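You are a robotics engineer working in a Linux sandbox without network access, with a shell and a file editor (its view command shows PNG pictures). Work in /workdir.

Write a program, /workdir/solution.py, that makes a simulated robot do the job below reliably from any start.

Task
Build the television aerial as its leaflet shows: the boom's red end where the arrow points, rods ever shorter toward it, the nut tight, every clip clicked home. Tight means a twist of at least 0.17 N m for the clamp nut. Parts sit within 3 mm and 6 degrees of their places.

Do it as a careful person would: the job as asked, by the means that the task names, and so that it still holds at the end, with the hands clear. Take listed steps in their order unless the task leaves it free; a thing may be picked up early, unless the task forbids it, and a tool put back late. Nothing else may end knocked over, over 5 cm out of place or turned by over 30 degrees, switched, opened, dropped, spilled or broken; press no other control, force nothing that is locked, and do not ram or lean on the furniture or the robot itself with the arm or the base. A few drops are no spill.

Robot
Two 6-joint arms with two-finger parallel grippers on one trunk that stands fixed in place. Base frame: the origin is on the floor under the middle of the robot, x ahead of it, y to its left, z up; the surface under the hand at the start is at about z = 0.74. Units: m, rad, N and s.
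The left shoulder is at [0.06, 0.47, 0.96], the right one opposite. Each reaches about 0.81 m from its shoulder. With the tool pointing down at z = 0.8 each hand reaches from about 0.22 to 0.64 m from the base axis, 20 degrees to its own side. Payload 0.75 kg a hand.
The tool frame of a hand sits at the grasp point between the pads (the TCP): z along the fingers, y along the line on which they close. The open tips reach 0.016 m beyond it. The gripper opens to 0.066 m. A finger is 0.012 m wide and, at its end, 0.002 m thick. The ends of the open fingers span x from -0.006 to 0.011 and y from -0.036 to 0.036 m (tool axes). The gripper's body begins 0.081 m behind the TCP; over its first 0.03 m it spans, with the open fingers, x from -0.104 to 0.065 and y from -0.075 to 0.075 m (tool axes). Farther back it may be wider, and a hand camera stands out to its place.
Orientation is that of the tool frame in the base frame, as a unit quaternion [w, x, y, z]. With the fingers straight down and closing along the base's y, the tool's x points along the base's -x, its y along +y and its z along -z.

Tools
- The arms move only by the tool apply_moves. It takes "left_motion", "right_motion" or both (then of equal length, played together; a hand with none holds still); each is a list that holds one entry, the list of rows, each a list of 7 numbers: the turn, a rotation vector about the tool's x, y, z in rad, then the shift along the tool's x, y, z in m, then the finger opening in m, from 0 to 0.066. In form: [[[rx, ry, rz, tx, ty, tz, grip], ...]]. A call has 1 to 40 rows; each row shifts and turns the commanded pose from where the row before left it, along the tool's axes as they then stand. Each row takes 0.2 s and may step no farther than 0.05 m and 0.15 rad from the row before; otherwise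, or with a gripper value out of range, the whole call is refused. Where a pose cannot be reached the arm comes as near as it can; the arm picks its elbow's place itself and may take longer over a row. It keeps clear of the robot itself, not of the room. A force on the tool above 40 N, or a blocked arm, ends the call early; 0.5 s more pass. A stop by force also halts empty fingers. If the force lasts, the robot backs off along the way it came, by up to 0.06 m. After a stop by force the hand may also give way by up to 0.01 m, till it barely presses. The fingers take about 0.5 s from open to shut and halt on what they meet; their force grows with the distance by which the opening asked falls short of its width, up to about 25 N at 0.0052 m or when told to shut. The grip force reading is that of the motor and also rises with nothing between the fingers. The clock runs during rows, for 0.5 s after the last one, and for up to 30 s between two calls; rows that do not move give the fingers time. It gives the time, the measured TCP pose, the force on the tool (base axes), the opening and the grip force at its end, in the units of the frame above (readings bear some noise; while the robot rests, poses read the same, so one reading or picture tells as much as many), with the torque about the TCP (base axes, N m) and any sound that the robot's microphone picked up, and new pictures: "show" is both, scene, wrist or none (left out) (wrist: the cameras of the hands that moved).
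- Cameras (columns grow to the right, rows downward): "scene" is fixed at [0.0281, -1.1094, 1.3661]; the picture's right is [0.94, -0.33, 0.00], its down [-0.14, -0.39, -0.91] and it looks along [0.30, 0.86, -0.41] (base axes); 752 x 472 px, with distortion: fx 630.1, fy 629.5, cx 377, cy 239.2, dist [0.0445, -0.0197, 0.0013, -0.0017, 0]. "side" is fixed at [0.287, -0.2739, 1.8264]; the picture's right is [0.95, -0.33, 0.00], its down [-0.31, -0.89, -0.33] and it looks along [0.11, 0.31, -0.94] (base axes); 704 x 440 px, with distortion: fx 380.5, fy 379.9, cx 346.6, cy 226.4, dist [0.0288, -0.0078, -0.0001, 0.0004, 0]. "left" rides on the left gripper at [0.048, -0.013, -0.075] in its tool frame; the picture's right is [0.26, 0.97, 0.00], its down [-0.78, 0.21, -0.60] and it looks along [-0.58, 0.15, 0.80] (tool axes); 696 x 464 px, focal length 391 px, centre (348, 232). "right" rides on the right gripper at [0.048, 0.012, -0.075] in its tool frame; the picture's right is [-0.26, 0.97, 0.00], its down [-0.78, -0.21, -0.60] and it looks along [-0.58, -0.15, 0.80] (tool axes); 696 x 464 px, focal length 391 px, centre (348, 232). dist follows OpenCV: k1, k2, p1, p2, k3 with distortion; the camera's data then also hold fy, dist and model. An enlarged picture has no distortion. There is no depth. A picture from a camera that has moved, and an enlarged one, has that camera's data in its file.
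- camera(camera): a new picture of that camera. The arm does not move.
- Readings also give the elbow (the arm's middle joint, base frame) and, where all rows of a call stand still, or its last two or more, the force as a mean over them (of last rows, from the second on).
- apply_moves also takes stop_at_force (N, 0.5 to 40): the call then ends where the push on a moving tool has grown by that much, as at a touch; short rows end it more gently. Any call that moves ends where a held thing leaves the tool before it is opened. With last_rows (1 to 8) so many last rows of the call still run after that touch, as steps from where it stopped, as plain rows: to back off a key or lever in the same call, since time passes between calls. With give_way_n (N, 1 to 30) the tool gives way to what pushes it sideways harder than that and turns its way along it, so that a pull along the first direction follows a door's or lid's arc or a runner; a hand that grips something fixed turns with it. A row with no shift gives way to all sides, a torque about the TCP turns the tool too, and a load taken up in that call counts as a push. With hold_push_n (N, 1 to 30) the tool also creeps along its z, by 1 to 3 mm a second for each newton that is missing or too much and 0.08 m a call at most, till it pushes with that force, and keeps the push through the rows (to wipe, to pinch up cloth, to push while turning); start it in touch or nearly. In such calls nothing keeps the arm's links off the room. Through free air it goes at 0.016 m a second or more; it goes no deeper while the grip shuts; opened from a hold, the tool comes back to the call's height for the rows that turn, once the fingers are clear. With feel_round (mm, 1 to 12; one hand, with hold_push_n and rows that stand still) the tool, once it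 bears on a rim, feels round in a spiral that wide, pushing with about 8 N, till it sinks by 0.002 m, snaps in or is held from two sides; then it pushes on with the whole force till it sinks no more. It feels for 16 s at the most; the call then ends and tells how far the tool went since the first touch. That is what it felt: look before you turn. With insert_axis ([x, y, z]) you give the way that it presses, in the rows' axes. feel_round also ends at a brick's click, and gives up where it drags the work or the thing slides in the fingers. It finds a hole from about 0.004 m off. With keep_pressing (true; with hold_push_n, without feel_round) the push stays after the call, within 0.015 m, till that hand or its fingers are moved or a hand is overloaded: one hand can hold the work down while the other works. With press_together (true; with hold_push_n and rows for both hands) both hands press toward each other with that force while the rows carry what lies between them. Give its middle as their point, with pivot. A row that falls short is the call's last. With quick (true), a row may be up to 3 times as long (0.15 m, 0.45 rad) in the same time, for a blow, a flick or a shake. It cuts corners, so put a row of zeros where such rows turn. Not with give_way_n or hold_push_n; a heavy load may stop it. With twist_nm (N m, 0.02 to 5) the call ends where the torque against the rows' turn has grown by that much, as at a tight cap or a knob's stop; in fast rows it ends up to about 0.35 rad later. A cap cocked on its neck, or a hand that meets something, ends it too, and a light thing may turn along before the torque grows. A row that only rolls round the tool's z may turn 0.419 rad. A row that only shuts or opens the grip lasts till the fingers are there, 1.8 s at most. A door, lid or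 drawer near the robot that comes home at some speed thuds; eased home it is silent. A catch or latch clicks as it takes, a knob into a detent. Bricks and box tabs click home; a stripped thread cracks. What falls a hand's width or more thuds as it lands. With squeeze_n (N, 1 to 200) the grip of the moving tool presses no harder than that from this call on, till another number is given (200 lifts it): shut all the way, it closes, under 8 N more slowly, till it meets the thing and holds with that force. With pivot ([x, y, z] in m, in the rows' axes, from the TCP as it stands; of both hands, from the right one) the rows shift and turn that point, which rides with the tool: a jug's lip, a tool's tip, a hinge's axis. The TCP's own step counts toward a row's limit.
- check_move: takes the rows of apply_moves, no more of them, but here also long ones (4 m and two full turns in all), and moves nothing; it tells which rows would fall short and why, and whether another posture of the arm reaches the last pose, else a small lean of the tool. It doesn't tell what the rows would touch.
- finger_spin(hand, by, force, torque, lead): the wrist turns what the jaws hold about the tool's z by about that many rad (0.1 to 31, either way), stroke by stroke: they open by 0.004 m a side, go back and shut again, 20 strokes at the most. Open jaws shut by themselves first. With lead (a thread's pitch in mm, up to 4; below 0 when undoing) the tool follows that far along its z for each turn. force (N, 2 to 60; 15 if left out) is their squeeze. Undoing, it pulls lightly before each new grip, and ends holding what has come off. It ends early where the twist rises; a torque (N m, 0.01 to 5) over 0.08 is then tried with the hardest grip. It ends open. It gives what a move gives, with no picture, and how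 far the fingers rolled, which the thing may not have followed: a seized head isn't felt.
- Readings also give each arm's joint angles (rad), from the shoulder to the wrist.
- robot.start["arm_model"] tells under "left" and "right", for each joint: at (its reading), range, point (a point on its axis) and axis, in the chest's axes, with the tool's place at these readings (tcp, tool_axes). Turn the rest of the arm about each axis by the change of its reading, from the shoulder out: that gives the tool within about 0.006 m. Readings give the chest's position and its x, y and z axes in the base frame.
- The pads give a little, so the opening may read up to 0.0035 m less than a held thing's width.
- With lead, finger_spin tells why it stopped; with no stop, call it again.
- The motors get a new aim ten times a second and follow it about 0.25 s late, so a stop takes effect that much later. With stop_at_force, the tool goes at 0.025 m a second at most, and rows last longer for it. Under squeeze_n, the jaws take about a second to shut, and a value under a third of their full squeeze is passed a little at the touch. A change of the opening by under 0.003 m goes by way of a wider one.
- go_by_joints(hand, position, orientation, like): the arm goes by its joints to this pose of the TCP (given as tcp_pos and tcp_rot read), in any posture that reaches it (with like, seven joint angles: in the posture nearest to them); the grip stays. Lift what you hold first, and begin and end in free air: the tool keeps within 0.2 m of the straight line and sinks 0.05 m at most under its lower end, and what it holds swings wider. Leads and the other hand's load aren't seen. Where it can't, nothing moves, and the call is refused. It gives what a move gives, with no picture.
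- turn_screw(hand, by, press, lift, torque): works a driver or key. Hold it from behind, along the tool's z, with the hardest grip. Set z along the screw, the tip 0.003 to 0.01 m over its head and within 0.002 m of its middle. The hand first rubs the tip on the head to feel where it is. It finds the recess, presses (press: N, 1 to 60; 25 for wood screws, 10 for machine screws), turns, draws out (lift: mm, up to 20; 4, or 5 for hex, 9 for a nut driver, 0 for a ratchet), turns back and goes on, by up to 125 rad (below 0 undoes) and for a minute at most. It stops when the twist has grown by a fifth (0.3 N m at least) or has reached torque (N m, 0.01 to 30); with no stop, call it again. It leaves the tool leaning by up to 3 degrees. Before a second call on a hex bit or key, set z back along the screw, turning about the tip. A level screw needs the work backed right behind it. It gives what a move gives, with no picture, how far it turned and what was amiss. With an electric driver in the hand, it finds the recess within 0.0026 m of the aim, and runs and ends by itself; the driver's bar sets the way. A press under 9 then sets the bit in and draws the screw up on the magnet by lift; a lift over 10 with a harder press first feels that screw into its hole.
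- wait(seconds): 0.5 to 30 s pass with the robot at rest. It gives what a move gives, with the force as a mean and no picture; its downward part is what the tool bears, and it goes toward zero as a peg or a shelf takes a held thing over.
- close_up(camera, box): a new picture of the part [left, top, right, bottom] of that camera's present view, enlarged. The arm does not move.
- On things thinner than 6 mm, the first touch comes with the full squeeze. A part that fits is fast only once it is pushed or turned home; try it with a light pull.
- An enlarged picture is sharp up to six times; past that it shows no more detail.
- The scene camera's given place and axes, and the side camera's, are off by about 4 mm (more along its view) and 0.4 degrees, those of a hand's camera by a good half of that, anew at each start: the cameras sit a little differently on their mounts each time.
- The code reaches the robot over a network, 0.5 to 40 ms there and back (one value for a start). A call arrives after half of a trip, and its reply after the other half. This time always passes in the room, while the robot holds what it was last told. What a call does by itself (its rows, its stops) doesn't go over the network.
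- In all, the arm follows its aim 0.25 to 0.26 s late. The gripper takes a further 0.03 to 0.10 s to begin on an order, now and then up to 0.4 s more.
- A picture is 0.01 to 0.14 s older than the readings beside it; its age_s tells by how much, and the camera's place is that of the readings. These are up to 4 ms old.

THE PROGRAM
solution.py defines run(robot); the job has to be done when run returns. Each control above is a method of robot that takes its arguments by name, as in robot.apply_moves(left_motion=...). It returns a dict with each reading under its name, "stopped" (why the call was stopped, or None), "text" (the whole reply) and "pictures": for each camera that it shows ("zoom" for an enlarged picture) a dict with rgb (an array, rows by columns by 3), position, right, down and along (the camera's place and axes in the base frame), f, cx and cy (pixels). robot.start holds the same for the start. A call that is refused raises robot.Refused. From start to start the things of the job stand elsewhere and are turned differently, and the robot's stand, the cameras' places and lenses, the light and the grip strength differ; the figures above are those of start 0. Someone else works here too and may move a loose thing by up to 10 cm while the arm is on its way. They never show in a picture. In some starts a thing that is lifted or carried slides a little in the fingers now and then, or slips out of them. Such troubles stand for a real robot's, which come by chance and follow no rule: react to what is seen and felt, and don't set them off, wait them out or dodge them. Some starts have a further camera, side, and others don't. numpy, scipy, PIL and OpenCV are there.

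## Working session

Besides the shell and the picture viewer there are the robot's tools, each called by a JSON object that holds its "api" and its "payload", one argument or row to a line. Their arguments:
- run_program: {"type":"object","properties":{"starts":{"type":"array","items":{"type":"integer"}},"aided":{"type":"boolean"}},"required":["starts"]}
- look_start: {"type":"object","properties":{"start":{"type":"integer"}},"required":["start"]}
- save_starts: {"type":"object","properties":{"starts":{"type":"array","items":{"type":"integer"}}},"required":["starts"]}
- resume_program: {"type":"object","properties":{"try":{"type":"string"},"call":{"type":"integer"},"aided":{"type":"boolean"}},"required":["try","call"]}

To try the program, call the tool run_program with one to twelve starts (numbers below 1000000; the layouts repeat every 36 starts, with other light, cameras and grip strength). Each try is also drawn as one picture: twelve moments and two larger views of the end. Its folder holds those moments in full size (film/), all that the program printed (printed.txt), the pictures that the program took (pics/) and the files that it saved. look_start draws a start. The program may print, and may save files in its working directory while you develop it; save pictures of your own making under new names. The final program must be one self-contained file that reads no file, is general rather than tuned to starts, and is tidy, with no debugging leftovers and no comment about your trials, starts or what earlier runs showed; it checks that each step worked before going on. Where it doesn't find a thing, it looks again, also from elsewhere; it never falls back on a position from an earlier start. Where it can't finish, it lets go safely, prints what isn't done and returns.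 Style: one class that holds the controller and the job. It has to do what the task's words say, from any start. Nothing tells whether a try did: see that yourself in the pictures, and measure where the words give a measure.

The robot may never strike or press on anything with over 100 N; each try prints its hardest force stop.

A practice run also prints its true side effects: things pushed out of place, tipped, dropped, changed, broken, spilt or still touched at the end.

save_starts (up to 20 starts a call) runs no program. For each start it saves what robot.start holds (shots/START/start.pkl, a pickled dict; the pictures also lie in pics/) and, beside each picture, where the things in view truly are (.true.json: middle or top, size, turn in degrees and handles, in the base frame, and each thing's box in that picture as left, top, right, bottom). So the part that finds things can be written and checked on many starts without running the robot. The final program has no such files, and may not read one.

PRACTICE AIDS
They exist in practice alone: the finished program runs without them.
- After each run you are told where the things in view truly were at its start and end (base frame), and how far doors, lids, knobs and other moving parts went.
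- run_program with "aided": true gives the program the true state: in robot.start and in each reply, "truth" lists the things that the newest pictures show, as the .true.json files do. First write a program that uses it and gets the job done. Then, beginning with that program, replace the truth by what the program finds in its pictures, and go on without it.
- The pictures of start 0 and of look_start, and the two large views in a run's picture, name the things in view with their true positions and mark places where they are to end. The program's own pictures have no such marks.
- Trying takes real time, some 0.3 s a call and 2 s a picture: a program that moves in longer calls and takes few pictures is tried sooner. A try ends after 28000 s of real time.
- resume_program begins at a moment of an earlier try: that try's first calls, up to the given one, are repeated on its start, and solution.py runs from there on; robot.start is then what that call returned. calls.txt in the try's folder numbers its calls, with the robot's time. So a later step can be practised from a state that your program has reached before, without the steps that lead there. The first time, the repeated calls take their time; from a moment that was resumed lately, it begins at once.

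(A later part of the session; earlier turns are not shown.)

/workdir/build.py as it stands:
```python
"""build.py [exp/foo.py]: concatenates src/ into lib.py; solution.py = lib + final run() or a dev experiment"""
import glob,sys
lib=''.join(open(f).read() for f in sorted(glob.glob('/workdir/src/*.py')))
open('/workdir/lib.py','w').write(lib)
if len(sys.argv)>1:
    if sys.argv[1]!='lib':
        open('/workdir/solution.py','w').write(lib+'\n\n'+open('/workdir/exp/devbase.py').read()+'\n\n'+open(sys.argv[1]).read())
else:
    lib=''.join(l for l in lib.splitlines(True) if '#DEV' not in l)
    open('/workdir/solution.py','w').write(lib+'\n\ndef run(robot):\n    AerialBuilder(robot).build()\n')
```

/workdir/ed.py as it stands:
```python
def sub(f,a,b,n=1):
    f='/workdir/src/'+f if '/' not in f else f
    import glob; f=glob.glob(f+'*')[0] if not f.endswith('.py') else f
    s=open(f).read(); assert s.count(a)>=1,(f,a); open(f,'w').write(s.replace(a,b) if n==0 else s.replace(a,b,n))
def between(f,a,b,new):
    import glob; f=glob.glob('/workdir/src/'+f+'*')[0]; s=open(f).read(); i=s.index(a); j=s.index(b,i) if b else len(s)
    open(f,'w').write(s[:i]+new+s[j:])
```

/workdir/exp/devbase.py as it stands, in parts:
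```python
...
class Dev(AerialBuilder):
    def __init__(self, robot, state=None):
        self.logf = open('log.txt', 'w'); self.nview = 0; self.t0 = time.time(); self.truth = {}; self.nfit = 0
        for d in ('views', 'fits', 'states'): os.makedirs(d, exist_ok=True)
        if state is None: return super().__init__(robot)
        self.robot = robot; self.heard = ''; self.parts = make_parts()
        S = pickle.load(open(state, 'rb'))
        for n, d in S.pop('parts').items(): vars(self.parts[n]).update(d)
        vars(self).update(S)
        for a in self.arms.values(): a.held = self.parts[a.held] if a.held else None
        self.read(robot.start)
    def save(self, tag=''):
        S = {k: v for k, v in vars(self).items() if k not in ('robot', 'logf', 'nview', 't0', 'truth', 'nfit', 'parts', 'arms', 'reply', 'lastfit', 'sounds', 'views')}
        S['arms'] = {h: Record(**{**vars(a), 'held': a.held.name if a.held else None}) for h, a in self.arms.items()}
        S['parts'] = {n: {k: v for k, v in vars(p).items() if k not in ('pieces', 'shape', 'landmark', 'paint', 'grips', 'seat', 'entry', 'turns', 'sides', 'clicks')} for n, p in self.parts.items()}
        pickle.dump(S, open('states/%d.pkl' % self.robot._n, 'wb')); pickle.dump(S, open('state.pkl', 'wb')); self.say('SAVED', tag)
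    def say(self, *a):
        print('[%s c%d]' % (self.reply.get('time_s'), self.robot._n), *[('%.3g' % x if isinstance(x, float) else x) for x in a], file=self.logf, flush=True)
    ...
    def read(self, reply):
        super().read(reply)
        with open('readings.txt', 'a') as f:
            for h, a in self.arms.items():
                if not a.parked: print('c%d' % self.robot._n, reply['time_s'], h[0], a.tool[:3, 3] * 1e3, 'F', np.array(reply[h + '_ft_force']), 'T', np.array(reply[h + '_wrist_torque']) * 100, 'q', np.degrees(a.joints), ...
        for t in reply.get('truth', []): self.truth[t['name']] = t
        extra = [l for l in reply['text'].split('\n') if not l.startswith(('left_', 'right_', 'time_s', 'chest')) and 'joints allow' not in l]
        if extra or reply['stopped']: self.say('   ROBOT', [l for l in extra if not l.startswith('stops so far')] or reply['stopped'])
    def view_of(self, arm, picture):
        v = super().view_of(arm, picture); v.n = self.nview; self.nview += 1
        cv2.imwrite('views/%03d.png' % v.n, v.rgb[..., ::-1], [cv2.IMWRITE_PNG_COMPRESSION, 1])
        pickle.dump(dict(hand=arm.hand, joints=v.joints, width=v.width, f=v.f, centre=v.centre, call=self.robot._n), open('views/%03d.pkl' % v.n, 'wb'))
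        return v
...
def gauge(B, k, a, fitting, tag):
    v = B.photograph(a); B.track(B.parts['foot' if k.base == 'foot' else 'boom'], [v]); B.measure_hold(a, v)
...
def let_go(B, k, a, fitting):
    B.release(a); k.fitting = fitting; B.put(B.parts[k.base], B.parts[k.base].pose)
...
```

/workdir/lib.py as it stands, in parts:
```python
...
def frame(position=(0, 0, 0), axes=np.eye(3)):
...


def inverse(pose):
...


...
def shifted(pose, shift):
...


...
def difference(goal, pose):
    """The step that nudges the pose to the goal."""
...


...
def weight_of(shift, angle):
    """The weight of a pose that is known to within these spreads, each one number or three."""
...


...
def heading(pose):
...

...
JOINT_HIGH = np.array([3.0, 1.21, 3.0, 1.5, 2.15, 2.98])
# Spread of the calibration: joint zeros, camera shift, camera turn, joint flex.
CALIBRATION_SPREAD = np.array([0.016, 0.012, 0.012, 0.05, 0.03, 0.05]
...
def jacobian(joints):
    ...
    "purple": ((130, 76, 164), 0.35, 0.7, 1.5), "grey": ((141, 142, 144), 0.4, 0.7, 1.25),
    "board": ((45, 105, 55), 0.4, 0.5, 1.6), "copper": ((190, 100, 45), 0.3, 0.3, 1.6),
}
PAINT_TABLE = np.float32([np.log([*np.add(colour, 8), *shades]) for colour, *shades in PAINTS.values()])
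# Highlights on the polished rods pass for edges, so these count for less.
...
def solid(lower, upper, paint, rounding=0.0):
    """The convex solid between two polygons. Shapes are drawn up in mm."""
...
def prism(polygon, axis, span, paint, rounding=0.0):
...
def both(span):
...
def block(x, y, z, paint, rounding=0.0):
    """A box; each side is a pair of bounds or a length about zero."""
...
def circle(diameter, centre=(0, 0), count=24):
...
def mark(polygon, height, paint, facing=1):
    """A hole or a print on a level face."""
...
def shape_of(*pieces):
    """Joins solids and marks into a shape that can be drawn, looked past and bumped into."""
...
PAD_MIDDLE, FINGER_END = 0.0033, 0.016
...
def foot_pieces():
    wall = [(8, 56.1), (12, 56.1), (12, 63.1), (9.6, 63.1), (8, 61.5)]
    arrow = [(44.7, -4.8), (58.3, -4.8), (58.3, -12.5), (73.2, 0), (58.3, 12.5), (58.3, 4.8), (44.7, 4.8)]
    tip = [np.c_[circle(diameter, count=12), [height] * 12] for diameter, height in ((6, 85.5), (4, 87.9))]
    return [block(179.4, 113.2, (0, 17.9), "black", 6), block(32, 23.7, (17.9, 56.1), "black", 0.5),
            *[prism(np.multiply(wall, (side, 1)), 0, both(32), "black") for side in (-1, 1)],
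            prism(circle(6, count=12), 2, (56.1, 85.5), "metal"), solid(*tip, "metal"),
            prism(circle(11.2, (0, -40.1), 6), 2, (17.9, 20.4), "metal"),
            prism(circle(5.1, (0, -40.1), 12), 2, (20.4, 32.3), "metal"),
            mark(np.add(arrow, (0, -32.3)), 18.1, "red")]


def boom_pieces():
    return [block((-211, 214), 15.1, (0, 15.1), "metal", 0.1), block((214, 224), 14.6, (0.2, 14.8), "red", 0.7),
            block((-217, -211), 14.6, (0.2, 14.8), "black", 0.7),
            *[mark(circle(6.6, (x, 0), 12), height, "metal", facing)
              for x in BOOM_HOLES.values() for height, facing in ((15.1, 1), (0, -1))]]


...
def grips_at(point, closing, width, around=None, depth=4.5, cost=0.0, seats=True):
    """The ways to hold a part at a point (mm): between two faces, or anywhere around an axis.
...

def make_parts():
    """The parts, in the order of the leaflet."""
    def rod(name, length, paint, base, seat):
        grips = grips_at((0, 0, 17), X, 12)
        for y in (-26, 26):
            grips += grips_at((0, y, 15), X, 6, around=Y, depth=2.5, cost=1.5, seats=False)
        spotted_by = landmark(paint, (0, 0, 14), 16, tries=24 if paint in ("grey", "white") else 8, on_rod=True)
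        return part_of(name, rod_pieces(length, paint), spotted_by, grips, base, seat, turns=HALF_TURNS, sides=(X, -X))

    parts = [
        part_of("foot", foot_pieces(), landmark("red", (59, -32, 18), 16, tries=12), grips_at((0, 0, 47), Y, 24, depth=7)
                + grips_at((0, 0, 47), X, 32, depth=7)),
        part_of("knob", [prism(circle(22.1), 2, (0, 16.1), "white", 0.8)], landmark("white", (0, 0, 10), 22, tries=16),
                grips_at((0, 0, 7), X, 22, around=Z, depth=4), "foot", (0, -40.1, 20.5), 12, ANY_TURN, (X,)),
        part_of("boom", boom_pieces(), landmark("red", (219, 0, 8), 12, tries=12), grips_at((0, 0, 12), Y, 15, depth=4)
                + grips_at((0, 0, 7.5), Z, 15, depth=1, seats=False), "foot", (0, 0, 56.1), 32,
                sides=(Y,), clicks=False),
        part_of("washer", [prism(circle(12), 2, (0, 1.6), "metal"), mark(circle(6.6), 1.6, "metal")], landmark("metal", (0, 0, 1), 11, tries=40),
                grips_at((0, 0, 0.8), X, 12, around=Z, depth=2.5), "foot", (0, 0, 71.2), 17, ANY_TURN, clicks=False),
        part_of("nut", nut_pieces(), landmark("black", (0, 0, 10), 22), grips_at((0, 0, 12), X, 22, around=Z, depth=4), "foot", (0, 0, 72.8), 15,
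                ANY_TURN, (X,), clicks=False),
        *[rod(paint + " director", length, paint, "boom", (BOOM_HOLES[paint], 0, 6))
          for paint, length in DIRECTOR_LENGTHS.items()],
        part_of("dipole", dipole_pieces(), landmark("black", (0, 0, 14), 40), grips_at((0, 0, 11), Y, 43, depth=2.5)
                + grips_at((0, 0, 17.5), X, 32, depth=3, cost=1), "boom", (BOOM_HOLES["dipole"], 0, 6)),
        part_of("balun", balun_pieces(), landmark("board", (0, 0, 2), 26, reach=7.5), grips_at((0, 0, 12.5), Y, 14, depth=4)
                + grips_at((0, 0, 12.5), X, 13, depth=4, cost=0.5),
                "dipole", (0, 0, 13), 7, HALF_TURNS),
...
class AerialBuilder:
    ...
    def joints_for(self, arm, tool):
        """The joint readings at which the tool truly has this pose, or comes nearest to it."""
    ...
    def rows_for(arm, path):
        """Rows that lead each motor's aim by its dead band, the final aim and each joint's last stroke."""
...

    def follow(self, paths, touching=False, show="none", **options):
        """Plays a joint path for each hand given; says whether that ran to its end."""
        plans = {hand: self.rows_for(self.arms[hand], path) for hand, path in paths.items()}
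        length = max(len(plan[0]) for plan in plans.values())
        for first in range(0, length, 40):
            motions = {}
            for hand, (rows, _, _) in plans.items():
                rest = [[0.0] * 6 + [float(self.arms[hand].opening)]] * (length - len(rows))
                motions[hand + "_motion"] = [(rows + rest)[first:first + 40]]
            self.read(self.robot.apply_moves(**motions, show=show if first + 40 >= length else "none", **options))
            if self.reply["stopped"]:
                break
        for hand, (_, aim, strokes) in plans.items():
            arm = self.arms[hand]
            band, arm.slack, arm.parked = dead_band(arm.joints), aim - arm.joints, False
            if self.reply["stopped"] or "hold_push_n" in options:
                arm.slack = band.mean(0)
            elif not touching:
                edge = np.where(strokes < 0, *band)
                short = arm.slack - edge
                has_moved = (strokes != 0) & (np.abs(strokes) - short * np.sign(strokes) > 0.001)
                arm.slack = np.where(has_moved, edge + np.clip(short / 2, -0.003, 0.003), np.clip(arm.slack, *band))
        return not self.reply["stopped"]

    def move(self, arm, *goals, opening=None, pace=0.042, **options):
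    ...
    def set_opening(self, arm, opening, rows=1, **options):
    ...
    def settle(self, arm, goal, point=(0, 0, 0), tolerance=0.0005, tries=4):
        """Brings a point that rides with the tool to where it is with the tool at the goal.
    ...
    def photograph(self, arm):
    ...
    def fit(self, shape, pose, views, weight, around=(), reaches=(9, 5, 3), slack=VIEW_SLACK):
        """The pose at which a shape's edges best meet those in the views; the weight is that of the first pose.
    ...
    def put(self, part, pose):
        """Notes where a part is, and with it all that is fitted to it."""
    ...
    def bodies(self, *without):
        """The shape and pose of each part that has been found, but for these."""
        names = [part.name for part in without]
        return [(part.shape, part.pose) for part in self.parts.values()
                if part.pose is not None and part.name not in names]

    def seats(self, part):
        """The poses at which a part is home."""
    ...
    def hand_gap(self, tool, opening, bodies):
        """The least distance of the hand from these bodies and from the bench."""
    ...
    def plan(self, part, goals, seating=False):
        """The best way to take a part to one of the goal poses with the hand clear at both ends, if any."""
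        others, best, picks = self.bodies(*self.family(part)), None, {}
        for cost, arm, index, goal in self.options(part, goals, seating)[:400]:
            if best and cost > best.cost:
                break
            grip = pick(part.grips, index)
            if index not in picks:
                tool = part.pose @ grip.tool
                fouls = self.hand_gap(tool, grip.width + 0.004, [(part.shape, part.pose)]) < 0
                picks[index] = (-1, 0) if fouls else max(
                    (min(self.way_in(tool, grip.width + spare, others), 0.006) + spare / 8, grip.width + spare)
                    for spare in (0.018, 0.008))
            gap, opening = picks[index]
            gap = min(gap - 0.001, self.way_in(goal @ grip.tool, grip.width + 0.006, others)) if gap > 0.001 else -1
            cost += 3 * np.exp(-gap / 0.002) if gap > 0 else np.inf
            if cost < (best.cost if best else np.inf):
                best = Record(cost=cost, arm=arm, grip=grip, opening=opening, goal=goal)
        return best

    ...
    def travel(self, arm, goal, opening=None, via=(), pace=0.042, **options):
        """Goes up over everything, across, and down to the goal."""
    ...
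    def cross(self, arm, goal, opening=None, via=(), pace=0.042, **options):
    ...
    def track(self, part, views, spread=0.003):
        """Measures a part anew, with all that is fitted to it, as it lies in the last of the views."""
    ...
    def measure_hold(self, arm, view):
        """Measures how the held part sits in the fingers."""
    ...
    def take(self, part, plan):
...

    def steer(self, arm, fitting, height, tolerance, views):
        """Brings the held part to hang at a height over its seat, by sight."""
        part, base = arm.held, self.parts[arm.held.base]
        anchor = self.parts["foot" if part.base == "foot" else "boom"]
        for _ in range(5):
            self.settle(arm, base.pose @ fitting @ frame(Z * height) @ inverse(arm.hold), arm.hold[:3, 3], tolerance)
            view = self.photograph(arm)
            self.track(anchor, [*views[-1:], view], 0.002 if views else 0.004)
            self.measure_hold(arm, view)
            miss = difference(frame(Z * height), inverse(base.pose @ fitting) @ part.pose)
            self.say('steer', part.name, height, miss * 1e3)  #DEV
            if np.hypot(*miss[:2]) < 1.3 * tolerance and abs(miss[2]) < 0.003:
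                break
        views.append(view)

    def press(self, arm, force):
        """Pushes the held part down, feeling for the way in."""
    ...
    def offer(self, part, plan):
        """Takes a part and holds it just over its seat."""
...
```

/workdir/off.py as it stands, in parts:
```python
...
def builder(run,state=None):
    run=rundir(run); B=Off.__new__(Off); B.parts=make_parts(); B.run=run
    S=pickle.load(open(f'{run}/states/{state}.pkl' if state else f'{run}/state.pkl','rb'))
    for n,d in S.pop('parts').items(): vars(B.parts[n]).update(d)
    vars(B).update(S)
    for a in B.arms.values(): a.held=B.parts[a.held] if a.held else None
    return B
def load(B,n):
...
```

View /workdir/tmp/m.png

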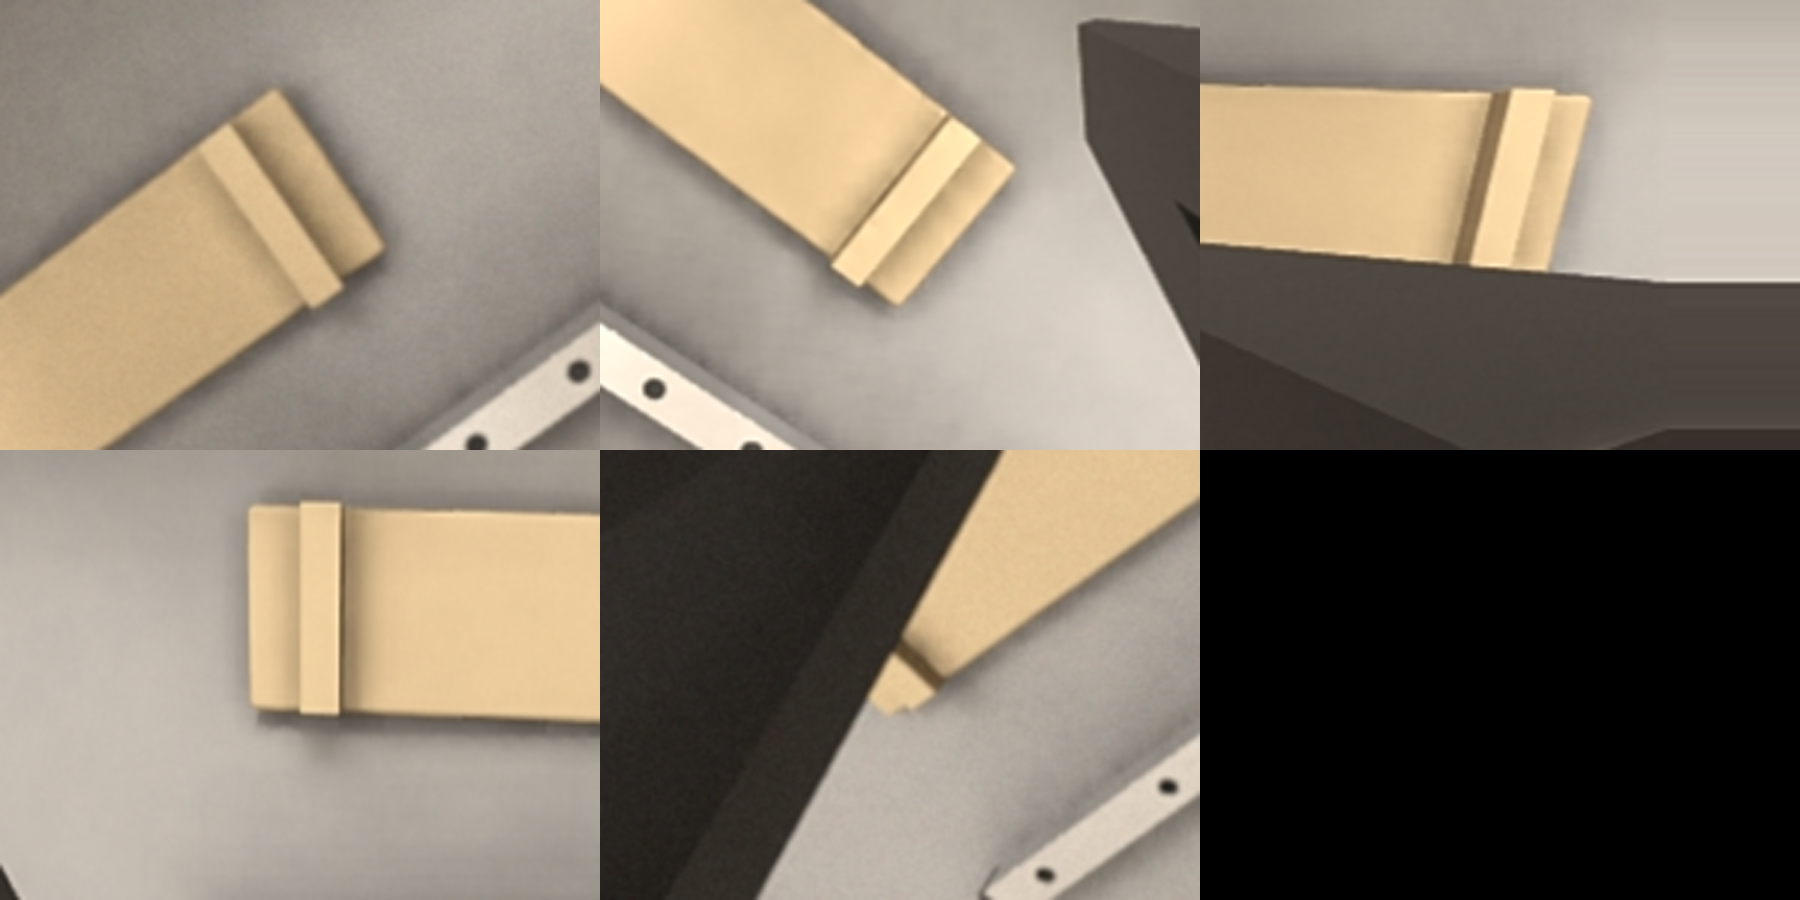

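```bash
cd /workdir && export OMP_NUM_THREADS=1 && python3 - <<'E'
from ed import *
sub('05','''"copper": ((190, 100, 45), 0.3, 0.3, 1.6),''','''"copper": ((190, 100, 45), 0.3, 0.3, 1.6),
    "pink": ((195, 152, 154), 0.4, 0.75, 1.4), "cream": ((186, 187, 184), 0.4, 0.85, 1.3),
    "wood": ((198, 183, 150), 0.4, 0.7, 1.4),''')
between('10','    wall = [(8, 56.1)','def boom_pieces','''    wall = [(8, 59), (12, 59), (12, 66), (9.6, 66), (8, 64.4)]
    arrow = [(44.7, -4.8), (58.3, -4.8), (58.3, -12.5), (73.2, 0), (58.3, 12.5), (58.3, 4.8), (44.7, 4.8)]
    tip = [np.c_[circle(diameter, count=12), [height] * 12] for diameter, height in ((6, 87), (4.6, 88))]
    return [block(179.4, 113.2, (3, 20.9), "black", 6), block(32, 23.7, (20.9, 59), "black", 0.5),
            *[prism(np.multiply(wall, (side, 1)), 0, both(32), "black") for side in (-1, 1)],
            prism(circle(6, count=12), 2, (59, 87), "metal"), solid(*tip, "metal"),
            prism(circle(11.2, (0, -40.1), 6), 2, (20.9, 23.4), "metal"),
            prism(circle(5.1, (0, -40.1), 12), 2, (23.4, 35.3), "metal"),
            mark(np.add(arrow, (0, -32.3)), 21.1, "red")]


''')
sub('10','"foot", (0, -40.1, 20.5), 12,','"foot", (0, -40.1, 24.3), 11.5,')
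sub('10','"foot", (0, 0, 56.1), 32,','"foot", (0, 0, 59.2), 29,')
sub('10','grips_at((0, 0, 12), Y, 15, depth=4)','grips_at((0, 0, 13.5), Y, 15, depth=3.5)')
sub('10','"foot", (0, 0, 71.2), 17,','"foot", (0, 0, 74.3), 14,')
sub('10','"foot", (0, 0, 72.8), 15,','"foot", (0, 0, 75.9), 12,')
sub('10','grips_at((0, 0, 47), Y, 24, depth=7)','grips_at((0, 0, 50), Y, 24, depth=7)')
sub('10','grips_at((0, 0, 47), X, 32, depth=7)','grips_at((0, 0, 50), X, 32, depth=7)')
sub('10','(59, -32, 18)','(59, -32, 21)')
E
python3 build.py lib; cat > tmp/fx.py <<'E'
from off import *
B=builder('runs/018_start3'); V=[load(B,n) for n in range(16)]; T,PP=pickle.load(open('tmp/found3.pkl','rb')); B.table=T-.003
for n,p in PP.items():
    if n!='washer': B.parts[n].pose=p
def px(u,v): return np.array([.82-(v)*.0015,.72-(u-960)*.0015,B.table])
def tune(make,q,steps,pose,V):
    q=np.array(q,float)
    def ev(q,pose,r=(3,3)):
        f=B.fit(shape_of(*make(*q)),pose,V,weight_of([.005,.005,.002],[.003,.003,.1]),B.bodies(),r); return f.met.sum()-.3*f.shown.sum(),f
    best,f=ev(q,pose,(12,8,5,3)); pose=f.pose; best,f=ev(q,pose)
    for k in (2,1,1,.5):
        for i,s in enumerate(steps):
            for d in (s*k,-s*k):
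                while s:
                    r=q.copy(); r[i]+=d; m,g=ev(r,pose)
                    if m<=best: break
                    q,best,f,pose=r,m,g,g.pose
    print(q,f.score,pose[:3,3],B.table,np.degrees(heading(pose))); return pose
tune(lambda l,w,h,a,b:[block(w,l,(0,h),'wood',.5)]+[block(w,(s*a-b/2,s*a+b/2),(h,16),'wood') for s in(-1,1)],[276,52,6,120,10],[1,1,1,1,1],frame(px(1502,346)),V)
p=tune(lambda l,w,x,y,a,b:[block(l,w,(0,8),'pink',1),block((x-a/2,x+a/2),(y-b/2,y+b/2),(8,16),'pink')],[322,178,-125,0,40,7],[1,1,1,1,1,.5],frame(px(1723,267)),V)
tune(lambda l,w:[block(l,w,(0,8),'cream',1)],[322,178],[1,1],frame(px(1266,268)),V)
E
PYTHONPATH=. python3 tmp/fx.py
```

```text
Traceback (most recent call last):
  File "/workdir/tmp/fx.py", line 1, in <module>
    from off import *
  File "/workdir/off.py", line 2, in <module>
    import pickle, numpy as np, cv2, sys, glob, time, os
ModuleNotFoundError: No module named 'cv2'
```

```bash
cd /workdir && export OMP_NUM_THREADS=1 && echo $PYTHONPATH; python3 - < tmp/fx.py
```

```text
[279.5  50.    8.  120.   10. ] 0.8671315601784154 [ 0.3  -0.09  0.74] 0.7419680907482226 -2.2680989213991793
[ 328.  178. -125.    0.   40.    7.] 0.7774191932902093 [ 0.42 -0.43  0.74] 0.7419680907482226 -0.11670118179300071
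[326. 174.] 0.7228209807929169 [0.41 0.26 0.74] 0.7419680907482226 -2.01608103723961
```

```bash
cd /workdir && export OMP_NUM_THREADS=1 && python3 - <<'E'
from ed import *
sub('10','''def make_parts():''','''def make_fixtures():
    """The things that the parts are laid out on."""
    ribs = [block(50, (y - 5, y + 5), (8, 16), "wood") for y in (-120, 120)]
    shapes = {"pink mat": shape_of(block(327, 177, (0, 8), "pink", 1), block((-145, -105), 7, (8, 16), "pink")),
              "cream mat": shape_of(block(327, 175, (0, 8), "cream", 1)),
              "cradle": shape_of(block(50, 279.5, (0, 8), "wood", 0.5), *ribs)}
    return {name: Record(name=name, shape=shape, pose=None) for name, shape in shapes.items()}


def make_parts():''')
sub('10','grips_at((0, 0, 0.8), X, 12, around=Z, depth=2.5)','grips_at((0, 0, 0.8), Y, 12, around=Z, depth=2.5)')
sub('30','self.parts = make_parts()','self.parts, self.fixtures = make_parts(), make_fixtures()')
sub('60','''        """The shape and pose of each part that has been found, but for these."""''','''        """The shape and pose of each thing that has been found, but for these."""''')
sub('60','''for part in self.parts.values()
                if part.pose''','''for part in (*self.parts.values(), *self.fixtures.values())
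                if part.pose''')
sub('60','''                fouls = self.hand_gap(tool, grip.width + 0.004, [(part.shape, part.pose)]) < 0
''','''                fouls = min(self.hand_gap(tool, grip.width + 0.004, [(part.shape, part.pose)]),
                            self.hand_gap(tool, grip.width - 0.002, others)) < 0
''')
sub('/workdir/exp/devbase.py',"self.parts = make_parts()\n","self.parts = make_parts(); self.fixtures = make_fixtures()\n")
sub('/workdir/off.py',"B.parts=make_parts();","B.parts=make_parts(); B.fixtures=make_fixtures();")
E
cat > exp/e8.py <<'E'
def run(robot):
    B=Dev(robot,'/workdir/runs/021_start0/states/21.pkl'); P=B.parts
    try:
        B.table-=.003; P['knob'].fitting=P['knob'].seat; P['boom'].fitting=P['boom'].seat; B.put(P['foot'],shifted(P['foot'].pose,-.003*Z))
        B.fixtures['pink mat'].pose=frame(P['washer'].pose[:3,3]+[.125,0,-.016]); P['washer'].pose=frame(P['washer'].pose[:3,3])
        for n in ('washer','nut'):
            k=P[n]; p=B.plan(k,B.seats(k),True); B.say('plan',n,p.cost,p.arm.hand,(p.goal@p.grip.tool)[:3,2]); a=p.arm
            B.fitting=B.offer(k,p); B.save(n+' above'); B.press(a,4); gauge(B,k,a,B.fitting,'pushed')
            if n=='washer': let_go(B,k,a,B.fitting)
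        B.save('nut on')
        for i in range(2):
            a.held=None; B.read(robot.finger_spin(hand=a.hand,by=6.28,lead=1.0,torque=.25)); B.photograph(a); B.say(B.reply['text'][:10]); B.save()
    except Exception: B.say(traceback.format_exc()); B.save()
E
python3 build.py exp/e8.py
```

```text
(no output)
```

{"api": "resume_program", "payload": {
  "try": "021_start0",
  "call": 67
}}

```text
start 0: the program ran to its end; ended at 291 s after 38 calls; force stops 0; side effects: aerial boom is still touched; aerial nut is still touched; picture: runs/023_start0/film.png
truly, at the start (base frame, m): aerial foot middle [0.565, 0.042, 0.784], turned 86.0 degrees; aerial boom middle [0.315, 0.055, 0.763], turned -88.0 degrees; washer middle [0.335, -0.278, 0.757], turned -90.0 degrees; balun board middle [0.313, -0.242, 0.756], turned -56.0 degrees; clamp nut middle [0.491, -0.288, 0.756], turned 9.0 degrees; gain knob middle [0.298, -0.356, 0.756], turned 52.0 degrees; brown director middle [0.512, 0.383, 0.758], turned 14.0 degrees; red director middle [0.377, 0.239, 0.75], turned 0.0 degrees; orange director middle [0.712, 0.349, 0.75], turned 117.0 degrees; yellow director middle [0.336, 0.475, 0.758], turned 174.0 degrees; green director middle [0.454, 0.423, 0.758], turned 10.0 degrees; blue director middle [0.676, 0.458, 0.75], turned 78.0 degrees; purple director middle [0.378, 0.398, 0.758], turned 0.0 degrees; grey director middle [0.585, 0.237, 0.75], turned -8.0 degrees; folded dipole middle [0.581, -0.12, 0.75], turned 85.0 degrees; dipole cover middle [0.368, -0.367, 0.758], turned -60.0 degrees
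truly, at the end (base frame, m): aerial foot middle [0.426, -0.075, 0.784], turned 90.0 degrees; aerial boom middle [0.426, -0.073, 0.808], turned 89.0 degrees; washer middle [0.427, -0.065, 0.816], turned 172.0 degrees; balun board middle [0.313, -0.242, 0.756], turned -56.0 degrees; clamp nut middle [0.426, -0.075, 0.83], turned -34.0 degrees; gain knob middle [0.466, -0.075, 0.773], turned 161.0 degrees; brown director middle [0.512, 0.383, 0.758], turned 14.0 degrees; red director middle [0.377, 0.239, 0.75], turned 0.0 degrees; orange director middle [0.712, 0.349, 0.75], turned 117.0 degrees; yellow director middle [0.336, 0.475, 0.758], turned 174.0 degrees; green director middle [0.454, 0.423, 0.758], turned 10.0 degrees; blue director middle [0.676, 0.458, 0.75], turned 78.0 degrees; purple director middle [0.378, 0.398, 0.758], turned 0.0 degrees; grey director middle [0.585, 0.237, 0.75], turned -8.0 degrees; folded dipole middle [0.578, -0.124, 0.75], turned 114.0 degrees; dipole cover middle [0.368, -0.367, 0.758], turned -60.0 degrees
```

```bash
cd /workdir && grep -v settle runs/023_start0/log.txt | cut -c1-400 | tail -50
```

```text
[137.9 c1] plan washer 1.77 right [ 0.  0. -1.]
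[142.6 c2]  f0 track washer v [0] met [41.] of [52.] step [ 0.  -0.3  0.3 -0.  -0.1 -1.4]
[144.0 c3]  f1 track washer v [0, 1] met [41. 48.] of [52. 71.] step [-0.1 -0.   0.3 -0.  -0.3 -1.5]
[147.4 c6] gripped washer 10.8 12 24.9
[147.4 c6]    off [-1.2  0.1 -0.4  5.6 -2.7  1.3]
[148.7 c7]  f2 hold washer v [2] met [55.] of [80.] step [  0.3  -0.1   0.1  -0.1 -15.4   0.1]
[152.5 c9]  f3 track foot v [3] met [408.] of [639.] step [-0.4 -0.   0.3 -0.5 -6.2 -4.9]
[152.5 c9]  f4 hold washer v [3] met [64.] of [81.] step [-0.2 -0.   0.1  0.5 -3.   0. ]
[152.5 c9] steer washer 0.034 [-0.9 -1.1  1.2  8.7  1.3 -4.5]
[155.9 c14]  f5 track foot v [3, 4] met [387. 390.] of [595. 588.] step [-0.5  0.2  0.1  2.2  0.4  2. ]
[155.9 c14]  f6 hold washer v [4] met [65.] of [80.] step [-0.1 -0.   0.2  0.5  4.7  0. ]
[155.9 c14] steer washer 0.016 [ 0.2  0.1  0.6  0.7 -0.9  0.3]
[155.9 c14] SAVED washer above
[161.3 c15]    ROBOT ['the right tool went since the first touch: [0.001, 0.0026, -0.0078]', 'stopped in row 5 (right hand): it sank and bears again, or is held from two sides; the commanded pose is now the measured one']
[161.3 c16]  f7 track foot v [5] met [382.] of [655.] step [ 0.3 -0.6 -0.2 -5.7  2.   0.2]
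[161.3 c16]  f8 hold washer v [5] met [60.] of [84.] step [   0.2    0.1   -1.2    2.  -138.3    0.1]
[161.3 c16] pushed washer [ -7.5   4.    4.6  33.6 -87.9  -1.5] [2.5, 1.6, 3.3]
[164.3 c19]  f9 track foot v [6] met [582.] of [820.] step [0.3 0.5 0.8 2.3 4.4 0.9]
[164.3 c19]  f10 check washer v [6] met [10.] of [39.] step [ 1.9 -3.   0.6  4.2 -1.1 -0.7]
[164.3 c19] SAVED washer
[164.3 c19] plan nut 0.438 right [ 0.  0. -1.]
[168.2 c20]  f11 track nut v [7] met [64.] of [96.] step [-0.1  0.3  0.7  0.2  0.  -0.6]
[169.6 c21]  f12 track nut v [7, 8] met [64. 86.] of [ 96. 136.] step [-1.  -0.  -0.3  0.4 -0.2  2.7]
[172.1 c23] gripped nut 20.5 22 25.3
[172.1 c23]    off [ 0.9 -1.5 -0.6  2.6 -0.3  1.6]
[173.4 c24]  f13 hold nut v [9] met [100.] of [164.] step [-0.4 -0.1 -0.6 -0.1  3.4  0.1]
[177.6 c28]  f14 track foot v [10] met [342.] of [568.] step [ 0.1  0.4  0.7  5.8 -3.5 -3.4]
[177.6 c28]  f15 hold nut v [10] met [120.] of [165.] step [-0.   0.  -0.   0.6  3.7 -0.4]
[177.6 c28] steer nut 0.032 [ 0.3 -0.7  2.2 -0.4 -1.3 -3.5]
[181.4 c33]  f16 track foot v [10, 11] met [326. 359.] of [535. 570.] step [-0.4 -0.4 -1.5 -1.4  0.7  2.3]
[181.4 c33]  f17 hold nut v [11] met [116.] of [164.] step [ 0.  -0.  -0.   0.3 -0.6 -0.2]
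[181.4 c33] steer nut 0.014 [ 0.   0.6  0.1  4.  -6.8  3.5]
[181.4 c33] SAVED nut above
[197.5 c34]    ROBOT ['the right tool went since the first touch: [0.0, 0.0011, -0.0016]', 'stopped in row 5 (right hand): it sank and bears again, or is held from two sides; the commanded pose is now the measured one']
[197.5 c35]  f18 track foot v [12] met [356.] of [551.] step [-0.2 -0.4 -0.7 -0.3  2.4  0.4]
[197.5 c35]  f19 hold nut v [12] met [112.] of [168.] step [-1.4 -0.  -1.6  2.5 -1.2  0.2]
[197.5 c35] pushed nut [ -0.1   0.5   6.9   1.6   3.  -27.9] [-0.8, -1.7, 1.8]
[197.5 c35] SAVED nut on
[265.9 c36]    ROBOT ['fingers rolled: 0.314', 'strokes: 3', 'stopped: the arm has no room for the strokes']
[265.9 c37] time_s: 26
[265.9 c37] SAVED 
[290.6 c38]    ROBOT ['fingers rolled: 0.017', 'strokes: 1', 'stopped: the grip shut on nothing']
[290.6 c39] time_s: 29
[290.6 c39] SAVED 
```

```bash
cd /workdir && python3 off.py 023 z6 z8 v6 z19 v13 v14 && tail -6 runs/023_start0/readings.txt | cut -c1-170; grep -A1 -B1 "^c15" runs/023_start0/readings.txt | cut -c1-170
```

```text
c30 179.5 r [430.8 -81.3 853.7] F [-1.   0.7  1.7] T [ 13. -26.   1.] q [ 44.7  43.2  62.8   4.5  76.4 144.2] w 20.5 25
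c31 180.5 r [430.8 -81.7 852.5] F [-6.2 -6.2  1.1] T [12. -1. -2.] q [ 44.7  43.3  62.8   4.4  76.4 144.2] w 20.5 25
c32 181.4 r [431.  -81.5 851.7] F [-10.1 -10.    1. ] T [-3. 10. -1.] q [ 44.7  43.4  62.8   4.4  76.2 144.2] w 20.5 25
c34 197.5 r [431.4 -79.3 842.5] F [-0.8 -1.7  1.8] T [ 20. -39.  -8.] q [ 44.8  44.1  63.3   4.4  74.6 145.7] w 20.2 25
c36 265.9 r [430.8 -75.9 819.6] F [-4.1 -4.6  0.9] T [  0. -15.  18.] q [ 45.   46.3  63.7   4.7  71.9 170.2] w 34.9 14
c38 290.6 r [430.4 -74.4 823.9] F [-8.1 -8.2 -1.2] T [ 28. -17.  10.] q [ 45.   46.6  62.3   5.1  73.7 163.8] w 22.7 14
c13 155.9 r [431.  -79.1 843.3] F [ 6.   6.7 -4.6] T [-3. -4.  6.] q [ 44.7  43.2  64.9   5.   72.8 133.8] w 10.8 25
c15 161.3 r [435.1 -72.7 830.9] F [2.5 1.6 3.3] T [-4. -5.  2.] q [ 44.7  43.4  67.1   5.4  67.2 133.5] w 10.8 26
c17 162.3 r [435.5 -72.9 831.1] F [2.1 3.  0.4] T [-17.   3.   1.] q [ 44.6  43.4  67.1   5.5  67.2 133.5] w 18.7 0
```

View /workdir/tmp/m.png

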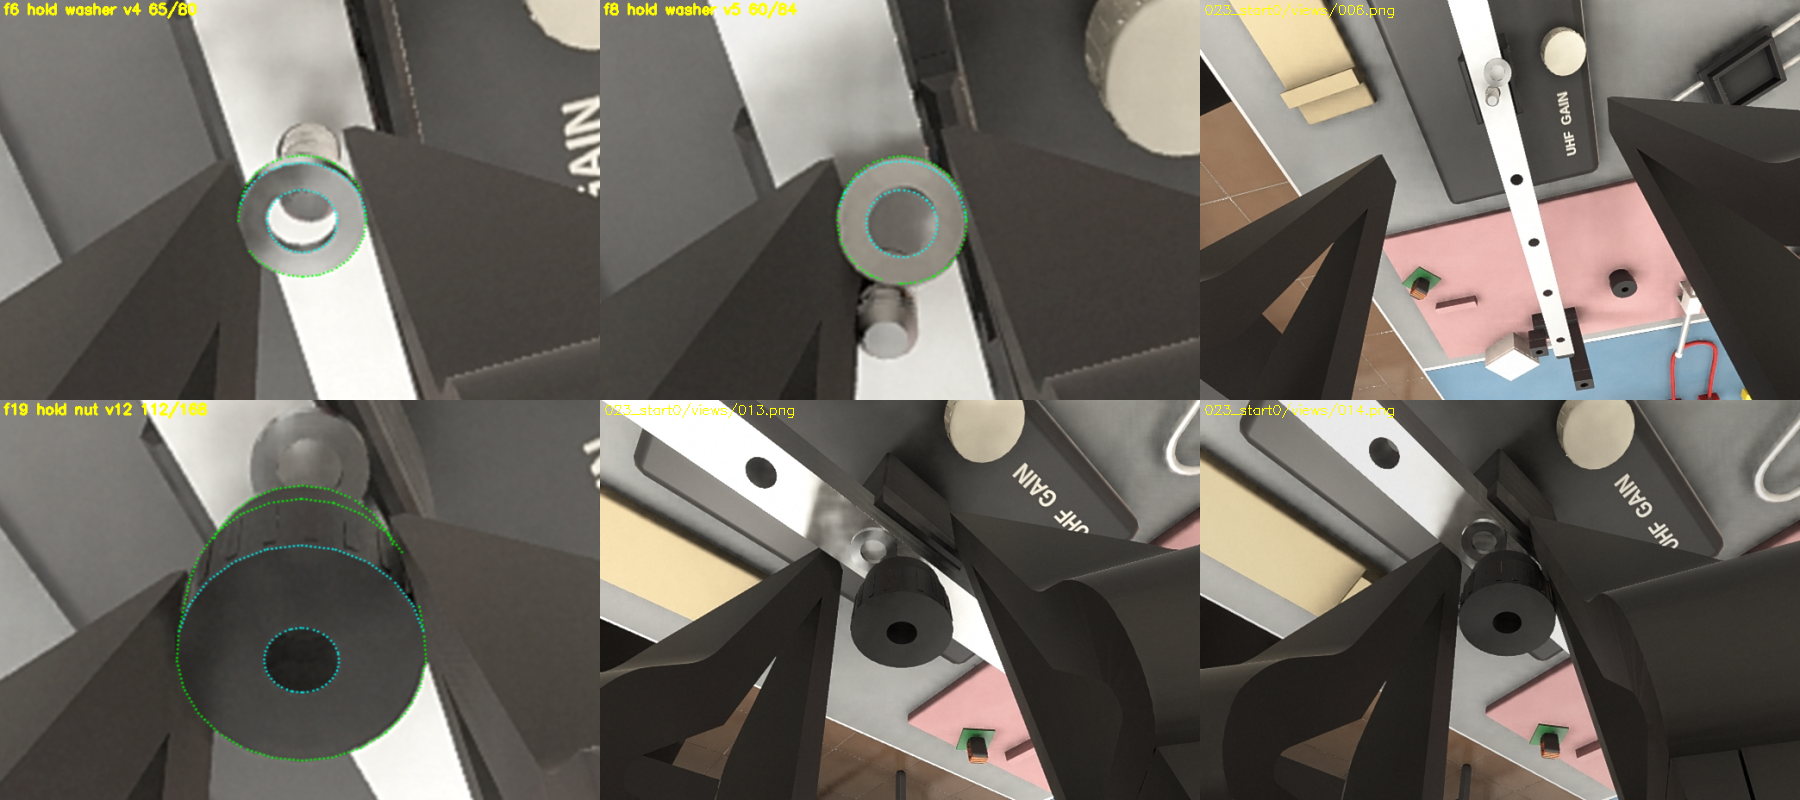

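```bash
cd /workdir
python3 - <<'E'
from ed import *
sub('00','''# Spread of the calibration''','''STIFFNESS = np.array([43.0, 265.0, 227.0, 10.0, 37.0, 10.4])
# Spread of the calibration''')
between('70','    def steer(self',None,'''    def sight(self, arm, fitting, views):
        """Looks how far the held part is from its seat, in the seat's axes."""
        part, view = arm.held, self.photograph(arm)
        self.track(self.parts["foot" if part.base == "foot" else "boom"], [*views[-1:], view], 0.002 if views else 0.004)
        self.measure_hold(arm, view)
        views.append(view)
        miss = difference(inverse(self.parts[part.base].pose @ fitting) @ part.pose, np.eye(4))
        self.say('sight', part.name, miss * 1e3)  #DEV
        return miss

    def over_seat(self, arm, fitting, height):
        """The tool pose that has the held part at a height over its seat."""
        return self.parts[arm.held.base].pose @ fitting @ frame(Z * height) @ inverse(arm.hold)

    def steer(self, arm, fitting, height, tolerance, views):
        """Brings the held part to hang at a height over its seat, by sight."""
        for _ in range(4):
            self.settle(arm, self.over_seat(arm, fitting, height), arm.hold[:3, 3], tolerance)
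            miss = self.sight(arm, fitting, views)
            if np.hypot(*miss[:2]) < 1.3 * tolerance and abs(miss[2] - height) < 0.003:
                return

    def bear(self, arm, goal, force, rows=3):
        """Aims at a pose, and beyond it by what each joint gives under a downward push on the held part."""
        joints = self.joints_for(arm, goal)
        moves = jacobian(joints)
        push = -Z * force
        give = (push @ moves[:3] + np.cross(goal[:3, :3] @ arm.hold[:3, 3], push) @ moves[3:]) / STIFFNESS
        path = [arm.joints + (joints + give - arm.joints) * (row + 1) / rows for row in range(rows)]
        self.follow({arm.hand: path}, touching=True)

    def offer(self, part, plan):
        """Takes a part and holds it over its seat."""
        arm, views = plan.arm, []
        fitting = inverse(self.parts[part.base].pose) @ plan.goal
        self.take(part, plan)
        self.travel(arm, shifted(plan.goal, Z * (part.entry + 0.025)) @ inverse(arm.hold))
        self.sight(arm, fitting, views)
        return fitting, views

    def enter(self, arm, fitting, views, depth):
        """Lowers the held part into the mouth of its seat, lifting it again where it lands on the rim."""
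        part = arm.held
        for _ in range(6):
            self.steer(arm, fitting, part.entry + 0.003, 0.0004, views)
            self.move(arm, self.over_seat(arm, fitting, depth), pace=0.0025, touching=True)
            miss = self.sight(arm, fitting, views)
            if miss[2] < depth + 0.002 and np.hypot(*miss[:2]) < 0.002:
                return
            self.move(arm, self.over_seat(arm, fitting, part.entry + 0.008), pace=0.006)
        raise RuntimeError(f"the {part.name} does not go in")
''')
E
cat > exp/e8.py <<'E'
def run(robot):
    B=Dev(robot,'/workdir/runs/023_start0/states/14.pkl'); P=B.parts; a=B.arms['right']
    try:
        k=P['washer']; fit=B.fitting; vs=[]; B.move(a,B.over_seat(a,fit,.035)); B.sight(a,fit,vs)
        B.enter(a,fit,vs,.009); B.move(a,B.over_seat(a,fit,.004),pace=.003,touching=True); B.sight(a,fit,vs); let_go(B,k,a,fit)
        k=P['nut']; k.grips.tool[:]=k.grips.tool@frame([PAD_MIDDLE,0,0]); k.grips.pad[:,0]=0
        p=B.plan(k,B.seats(k),True); fit,vs=B.offer(k,p); B.enter(a,fit,vs,.008); B.bear(a,B.over_seat(a,fit,.006),2); B.sight(a,fit,vs); B.fitting=fit; B.save('nut on')
    except Exception: B.say(traceback.format_exc()); B.save()
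E
python3 build.py exp/e8.py; grep -c . runs/023_start0/calls.txt
```

```text
105
```

{"api": "resume_program", "payload": {
  "try": "023_start0",
  "call": 80
}}

```text
start 0: the program ran to its end; ended at 205 s after 55 calls; force stops 0; side effects: aerial nut is still touched; picture: runs/024_start0/film.png
truly, at the start (base frame, m): aerial foot middle [0.565, 0.042, 0.784], turned 86.0 degrees; aerial boom middle [0.315, 0.055, 0.763], turned -88.0 degrees; washer middle [0.335, -0.278, 0.757], turned -90.0 degrees; balun board middle [0.313, -0.242, 0.756], turned -56.0 degrees; clamp nut middle [0.491, -0.288, 0.756], turned 9.0 degrees; gain knob middle [0.298, -0.356, 0.756], turned 52.0 degrees; brown director middle [0.512, 0.383, 0.758], turned 14.0 degrees; red director middle [0.377, 0.239, 0.75], turned 0.0 degrees; orange director middle [0.712, 0.349, 0.75], turned 117.0 degrees; yellow director middle [0.336, 0.475, 0.758], turned 174.0 degrees; green director middle [0.454, 0.423, 0.758], turned 10.0 degrees; blue director middle [0.676, 0.458, 0.75], turned 78.0 degrees; purple director middle [0.378, 0.398, 0.758], turned 0.0 degrees; grey director middle [0.585, 0.237, 0.75], turned -8.0 degrees; folded dipole middle [0.581, -0.12, 0.75], turned 85.0 degrees; dipole cover middle [0.368, -0.367, 0.758], turned -60.0 degrees
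truly, at the end (base frame, m): aerial foot middle [0.426, -0.075, 0.784], turned 90.0 degrees; aerial boom middle [0.426, -0.073, 0.807], turned 90.0 degrees; balun board middle [0.313, -0.242, 0.756], turned -56.0 degrees; clamp nut middle [0.426, -0.075, 0.83], turned 42.0 degrees; gain knob middle [0.466, -0.075, 0.773], turned 161.0 degrees; brown director middle [0.512, 0.383, 0.758], turned 14.0 degrees; red director middle [0.377, 0.239, 0.75], turned 0.0 degrees; orange director middle [0.712, 0.349, 0.75], turned 117.0 degrees; yellow director middle [0.336, 0.475, 0.758], turned 174.0 degrees; green director middle [0.454, 0.423, 0.758], turned 10.0 degrees; blue director middle [0.676, 0.458, 0.75], turned 78.0 degrees; purple director middle [0.378, 0.398, 0.758], turned 0.0 degrees; grey director middle [0.585, 0.237, 0.75], turned -8.0 degrees; folded dipole middle [0.578, -0.124, 0.75], turned 114.0 degrees; dipole cover middle [0.368, -0.367, 0.758], turned -60.0 degrees; reflector bracket middle [0.42, -0.33, 0.783], turned -1.0 degrees
```

```bash
cd /workdir && grep -v " f[0-9]" runs/024_start0/log.txt | cut -c1-200 | tail -60
```

```text
[155.9 c1]    ROBOT ['taken']
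[157.6 c3] sight washer [ 0.1 -0.  34.1 -1.8 -0.7 -1.5]
[157.6 c3]    settle [  0.2   0.1 -17.1] [ 0.7 -1.8  1.5]
[158.6 c4]    settle [-0.8  0.2 -1.9] [-3.7  4.4  1.4]
[159.3 c5]    settle [-0.9 -0.1  0.1] [-0.8  1.5  1.2]
[160.2 c6]    settle [ 0.7 -1.2 -0. ] [-3.1 -2.8  1. ]
[161.2 c8] sight washer [ 0.4  0.1 16.6  0.2 -9.1  2.2]
[162.6 c10] sight washer [-0.5  0.6 11.8  0.   4.1  2.5]
[163.7 c11]    settle [-0.9 -0.5 -6.9] [-4.7  1.7 -3.1]
[164.4 c12]    settle [ 1.5 -1.6 -1.4] [5.7 0.4 4.6]
[165.3 c13]    settle [-0.5 -0.1  0.1] [12.5  8.6 -0.4]
[166.2 c14]    settle [0.6 0.5 1.3] [13.7  4.9  0.3]
[167.1 c16] sight washer [ -0.1  -0.1  15.6   6.5 -15.    0.2]
[168.3 c18] sight washer [ 1.   0.   8.6 -3.   5.5  3.1]
[169.4 c20] sight washer [ 0.1  0.4  4.1 -0.7  1.2  2.9]
[173.3 c23] SAVED washer
[181.8 c26]    settle [-1.1  0.4 -0.7] [-2.3  3.5 -3.4]
[182.8 c27]    settle [-0.5 -0.1 -0.4] [-3.7 -4.   6.1]
[183.9 c28] gripped nut 20.9 22 24.8
[183.9 c28]    off [ 0.5 -0.1 -0.1  4.5 -4.1 -8.3]
[187.6 c31] sight nut [-5.  -1.8 36.4 -4.3  9.3 -6.9]
[187.6 c31]    settle [  3.4   4.  -21.4] [ 8.4 -5.8  6.9]
[188.8 c32]    settle [-0.1 -1.6 -0.8] [-2.  -1.9 -4.7]
[189.7 c33]    settle [-0.6 -1.2  0. ] [-0.6  0.7 -0.4]
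[190.6 c34]    settle [-0.5  1.   0.4] [ 9.2  0.3 -1.8]
[191.5 c36] sight nut [ 0.   0.4 13.6 -3.9  8.5 -0.4]
[192.8 c38] sight nut [  0.7   0.5  10.6 -12.6  57.6   1.3]
[193.8 c39]    settle [ 0.1 -0.7 -5.9] [ 1.5 -0.8  1.1]
[194.5 c40]    settle [ 0.5  0.  -0.4] [ 2.5 -3.3 -1.1]
[195.4 c41]    settle [0.3 0.8 1.9] [ 4.6 -7.  -1.4]
[196.1 c42]    settle [-1.5  1.   1.8] [1.7 2.4 3.8]
[197.1 c44] sight nut [  1.1  -0.   13.6   5.7 -49.    1.1]
[197.1 c44]    settle [-1.  -0.5  1.4] [-29.7  39.4  -1. ]
[197.9 c45]    settle [ 2.  -1.3  0.4] [-4.3 -1.  -6.4]
[198.8 c46]    settle [-0.4 -0.5  0.9] [ 0.1  2.3 -0.2]
[199.7 c47]    settle [-0.9 -0.3  1.2] [ 2.8  2.4 -0.7]
[200.6 c49] sight nut [ 0.8 -0.5 13.6 -3.3  1.3  0.8]
[200.6 c49]    settle [-0.9 -0.   1.4] [ 3.5  0.5 -0.8]
[201.7 c50]    settle [-0.2 -0.6  1.5] [ 0.1 -3.8  1.7]
[202.6 c51]    settle [0.1 0.3 1.7] [ 4.1 -5.   1.1]
[202.6 c52] sight nut [-0.2 -0.1 13.4 -2.1  5.9 -1.9]
[203.8 c54] sight nut [ 0.1  0.1  7.4 -3.6 16.3 -2.1]
[205.1 c56] sight nut [-0.1  0.2  6.3 -0.6 -1.4 -2.1]
[205.1 c56] SAVED nut on
```

```bash
cd /workdir && python3 - <<'E'
from ed import *
sub('/workdir/exp/devbase.py','''    def view_of(self''','''    def follow(self, paths, touching=False, show="none", **options):
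        pre = {h: (self.arms[h].joints, self.arms[h].slack.copy(), self.rows_for(self.arms[h], p)[1], p[-1], len(p)) for h, p in paths.items()}
        ok = super().follow(paths, touching, show, **options)
        with open('moves.pkl', 'ab') as f:
            for h in paths: pickle.dump((self.robot._n, h, touching, *pre[h], self.arms[h].joints, self.arms[h].slack, self.reply[h + '_ft_force'], self.reply[h + '_wrist_torque'], self.reply[h + '_tcp_rot']), f)
        return ok
    def view_of(self''')
E
cat > exp/e8.py <<'E'
def run(robot):
    B=Dev(robot,'/workdir/runs/024_start0/states/56.pkl'); P=B.parts; a=B.arms['right']; k=P['nut']; fit=B.fitting
    try:
        def roll(to,step,**o):
            n=int(abs(to-a.joints[5])/step)+1; d=(to-a.joints[5])/n; z=a.tool[:3,3].copy()
            B.read(robot.apply_moves(right_motion=[[[0,0,d,0,0,0,float(a.opening)]]*n],**o)); B.say('rolled',a.joints[5],(a.tool[:3,3]-z)*1e3,B.reply['right_wrist_torque'],a.width*1e3)
        B.bear(a,B.over_seat(a,fit,.006),1)
        for i in range(12):
            roll(2.9,.3,twist_nm=.12)
            if B.reply['stopped']: break
            a.held=None; B.set_opening(a,.028); roll(-2.9,.41); B.set_opening(a,0,2)
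            if i%2: v=B.photograph(a); B.track(P['foot'],[v]); f=B.fit(k.shape,k.pose,[v],weight_of([.0005,.0005,.003],.01),B.bodies(k)); B.put(k,f.pose); B.say('nut',(inverse(P['foot'].pose@fit)@k.pose)[:3,3]*1e3)
        B.save('snug')
    except Exception: B.say(traceback.format_exc()); B.save()
E
python3 build.py exp/e8.py; grep -c . runs/024_start0/calls.txt
```

```text
135
```

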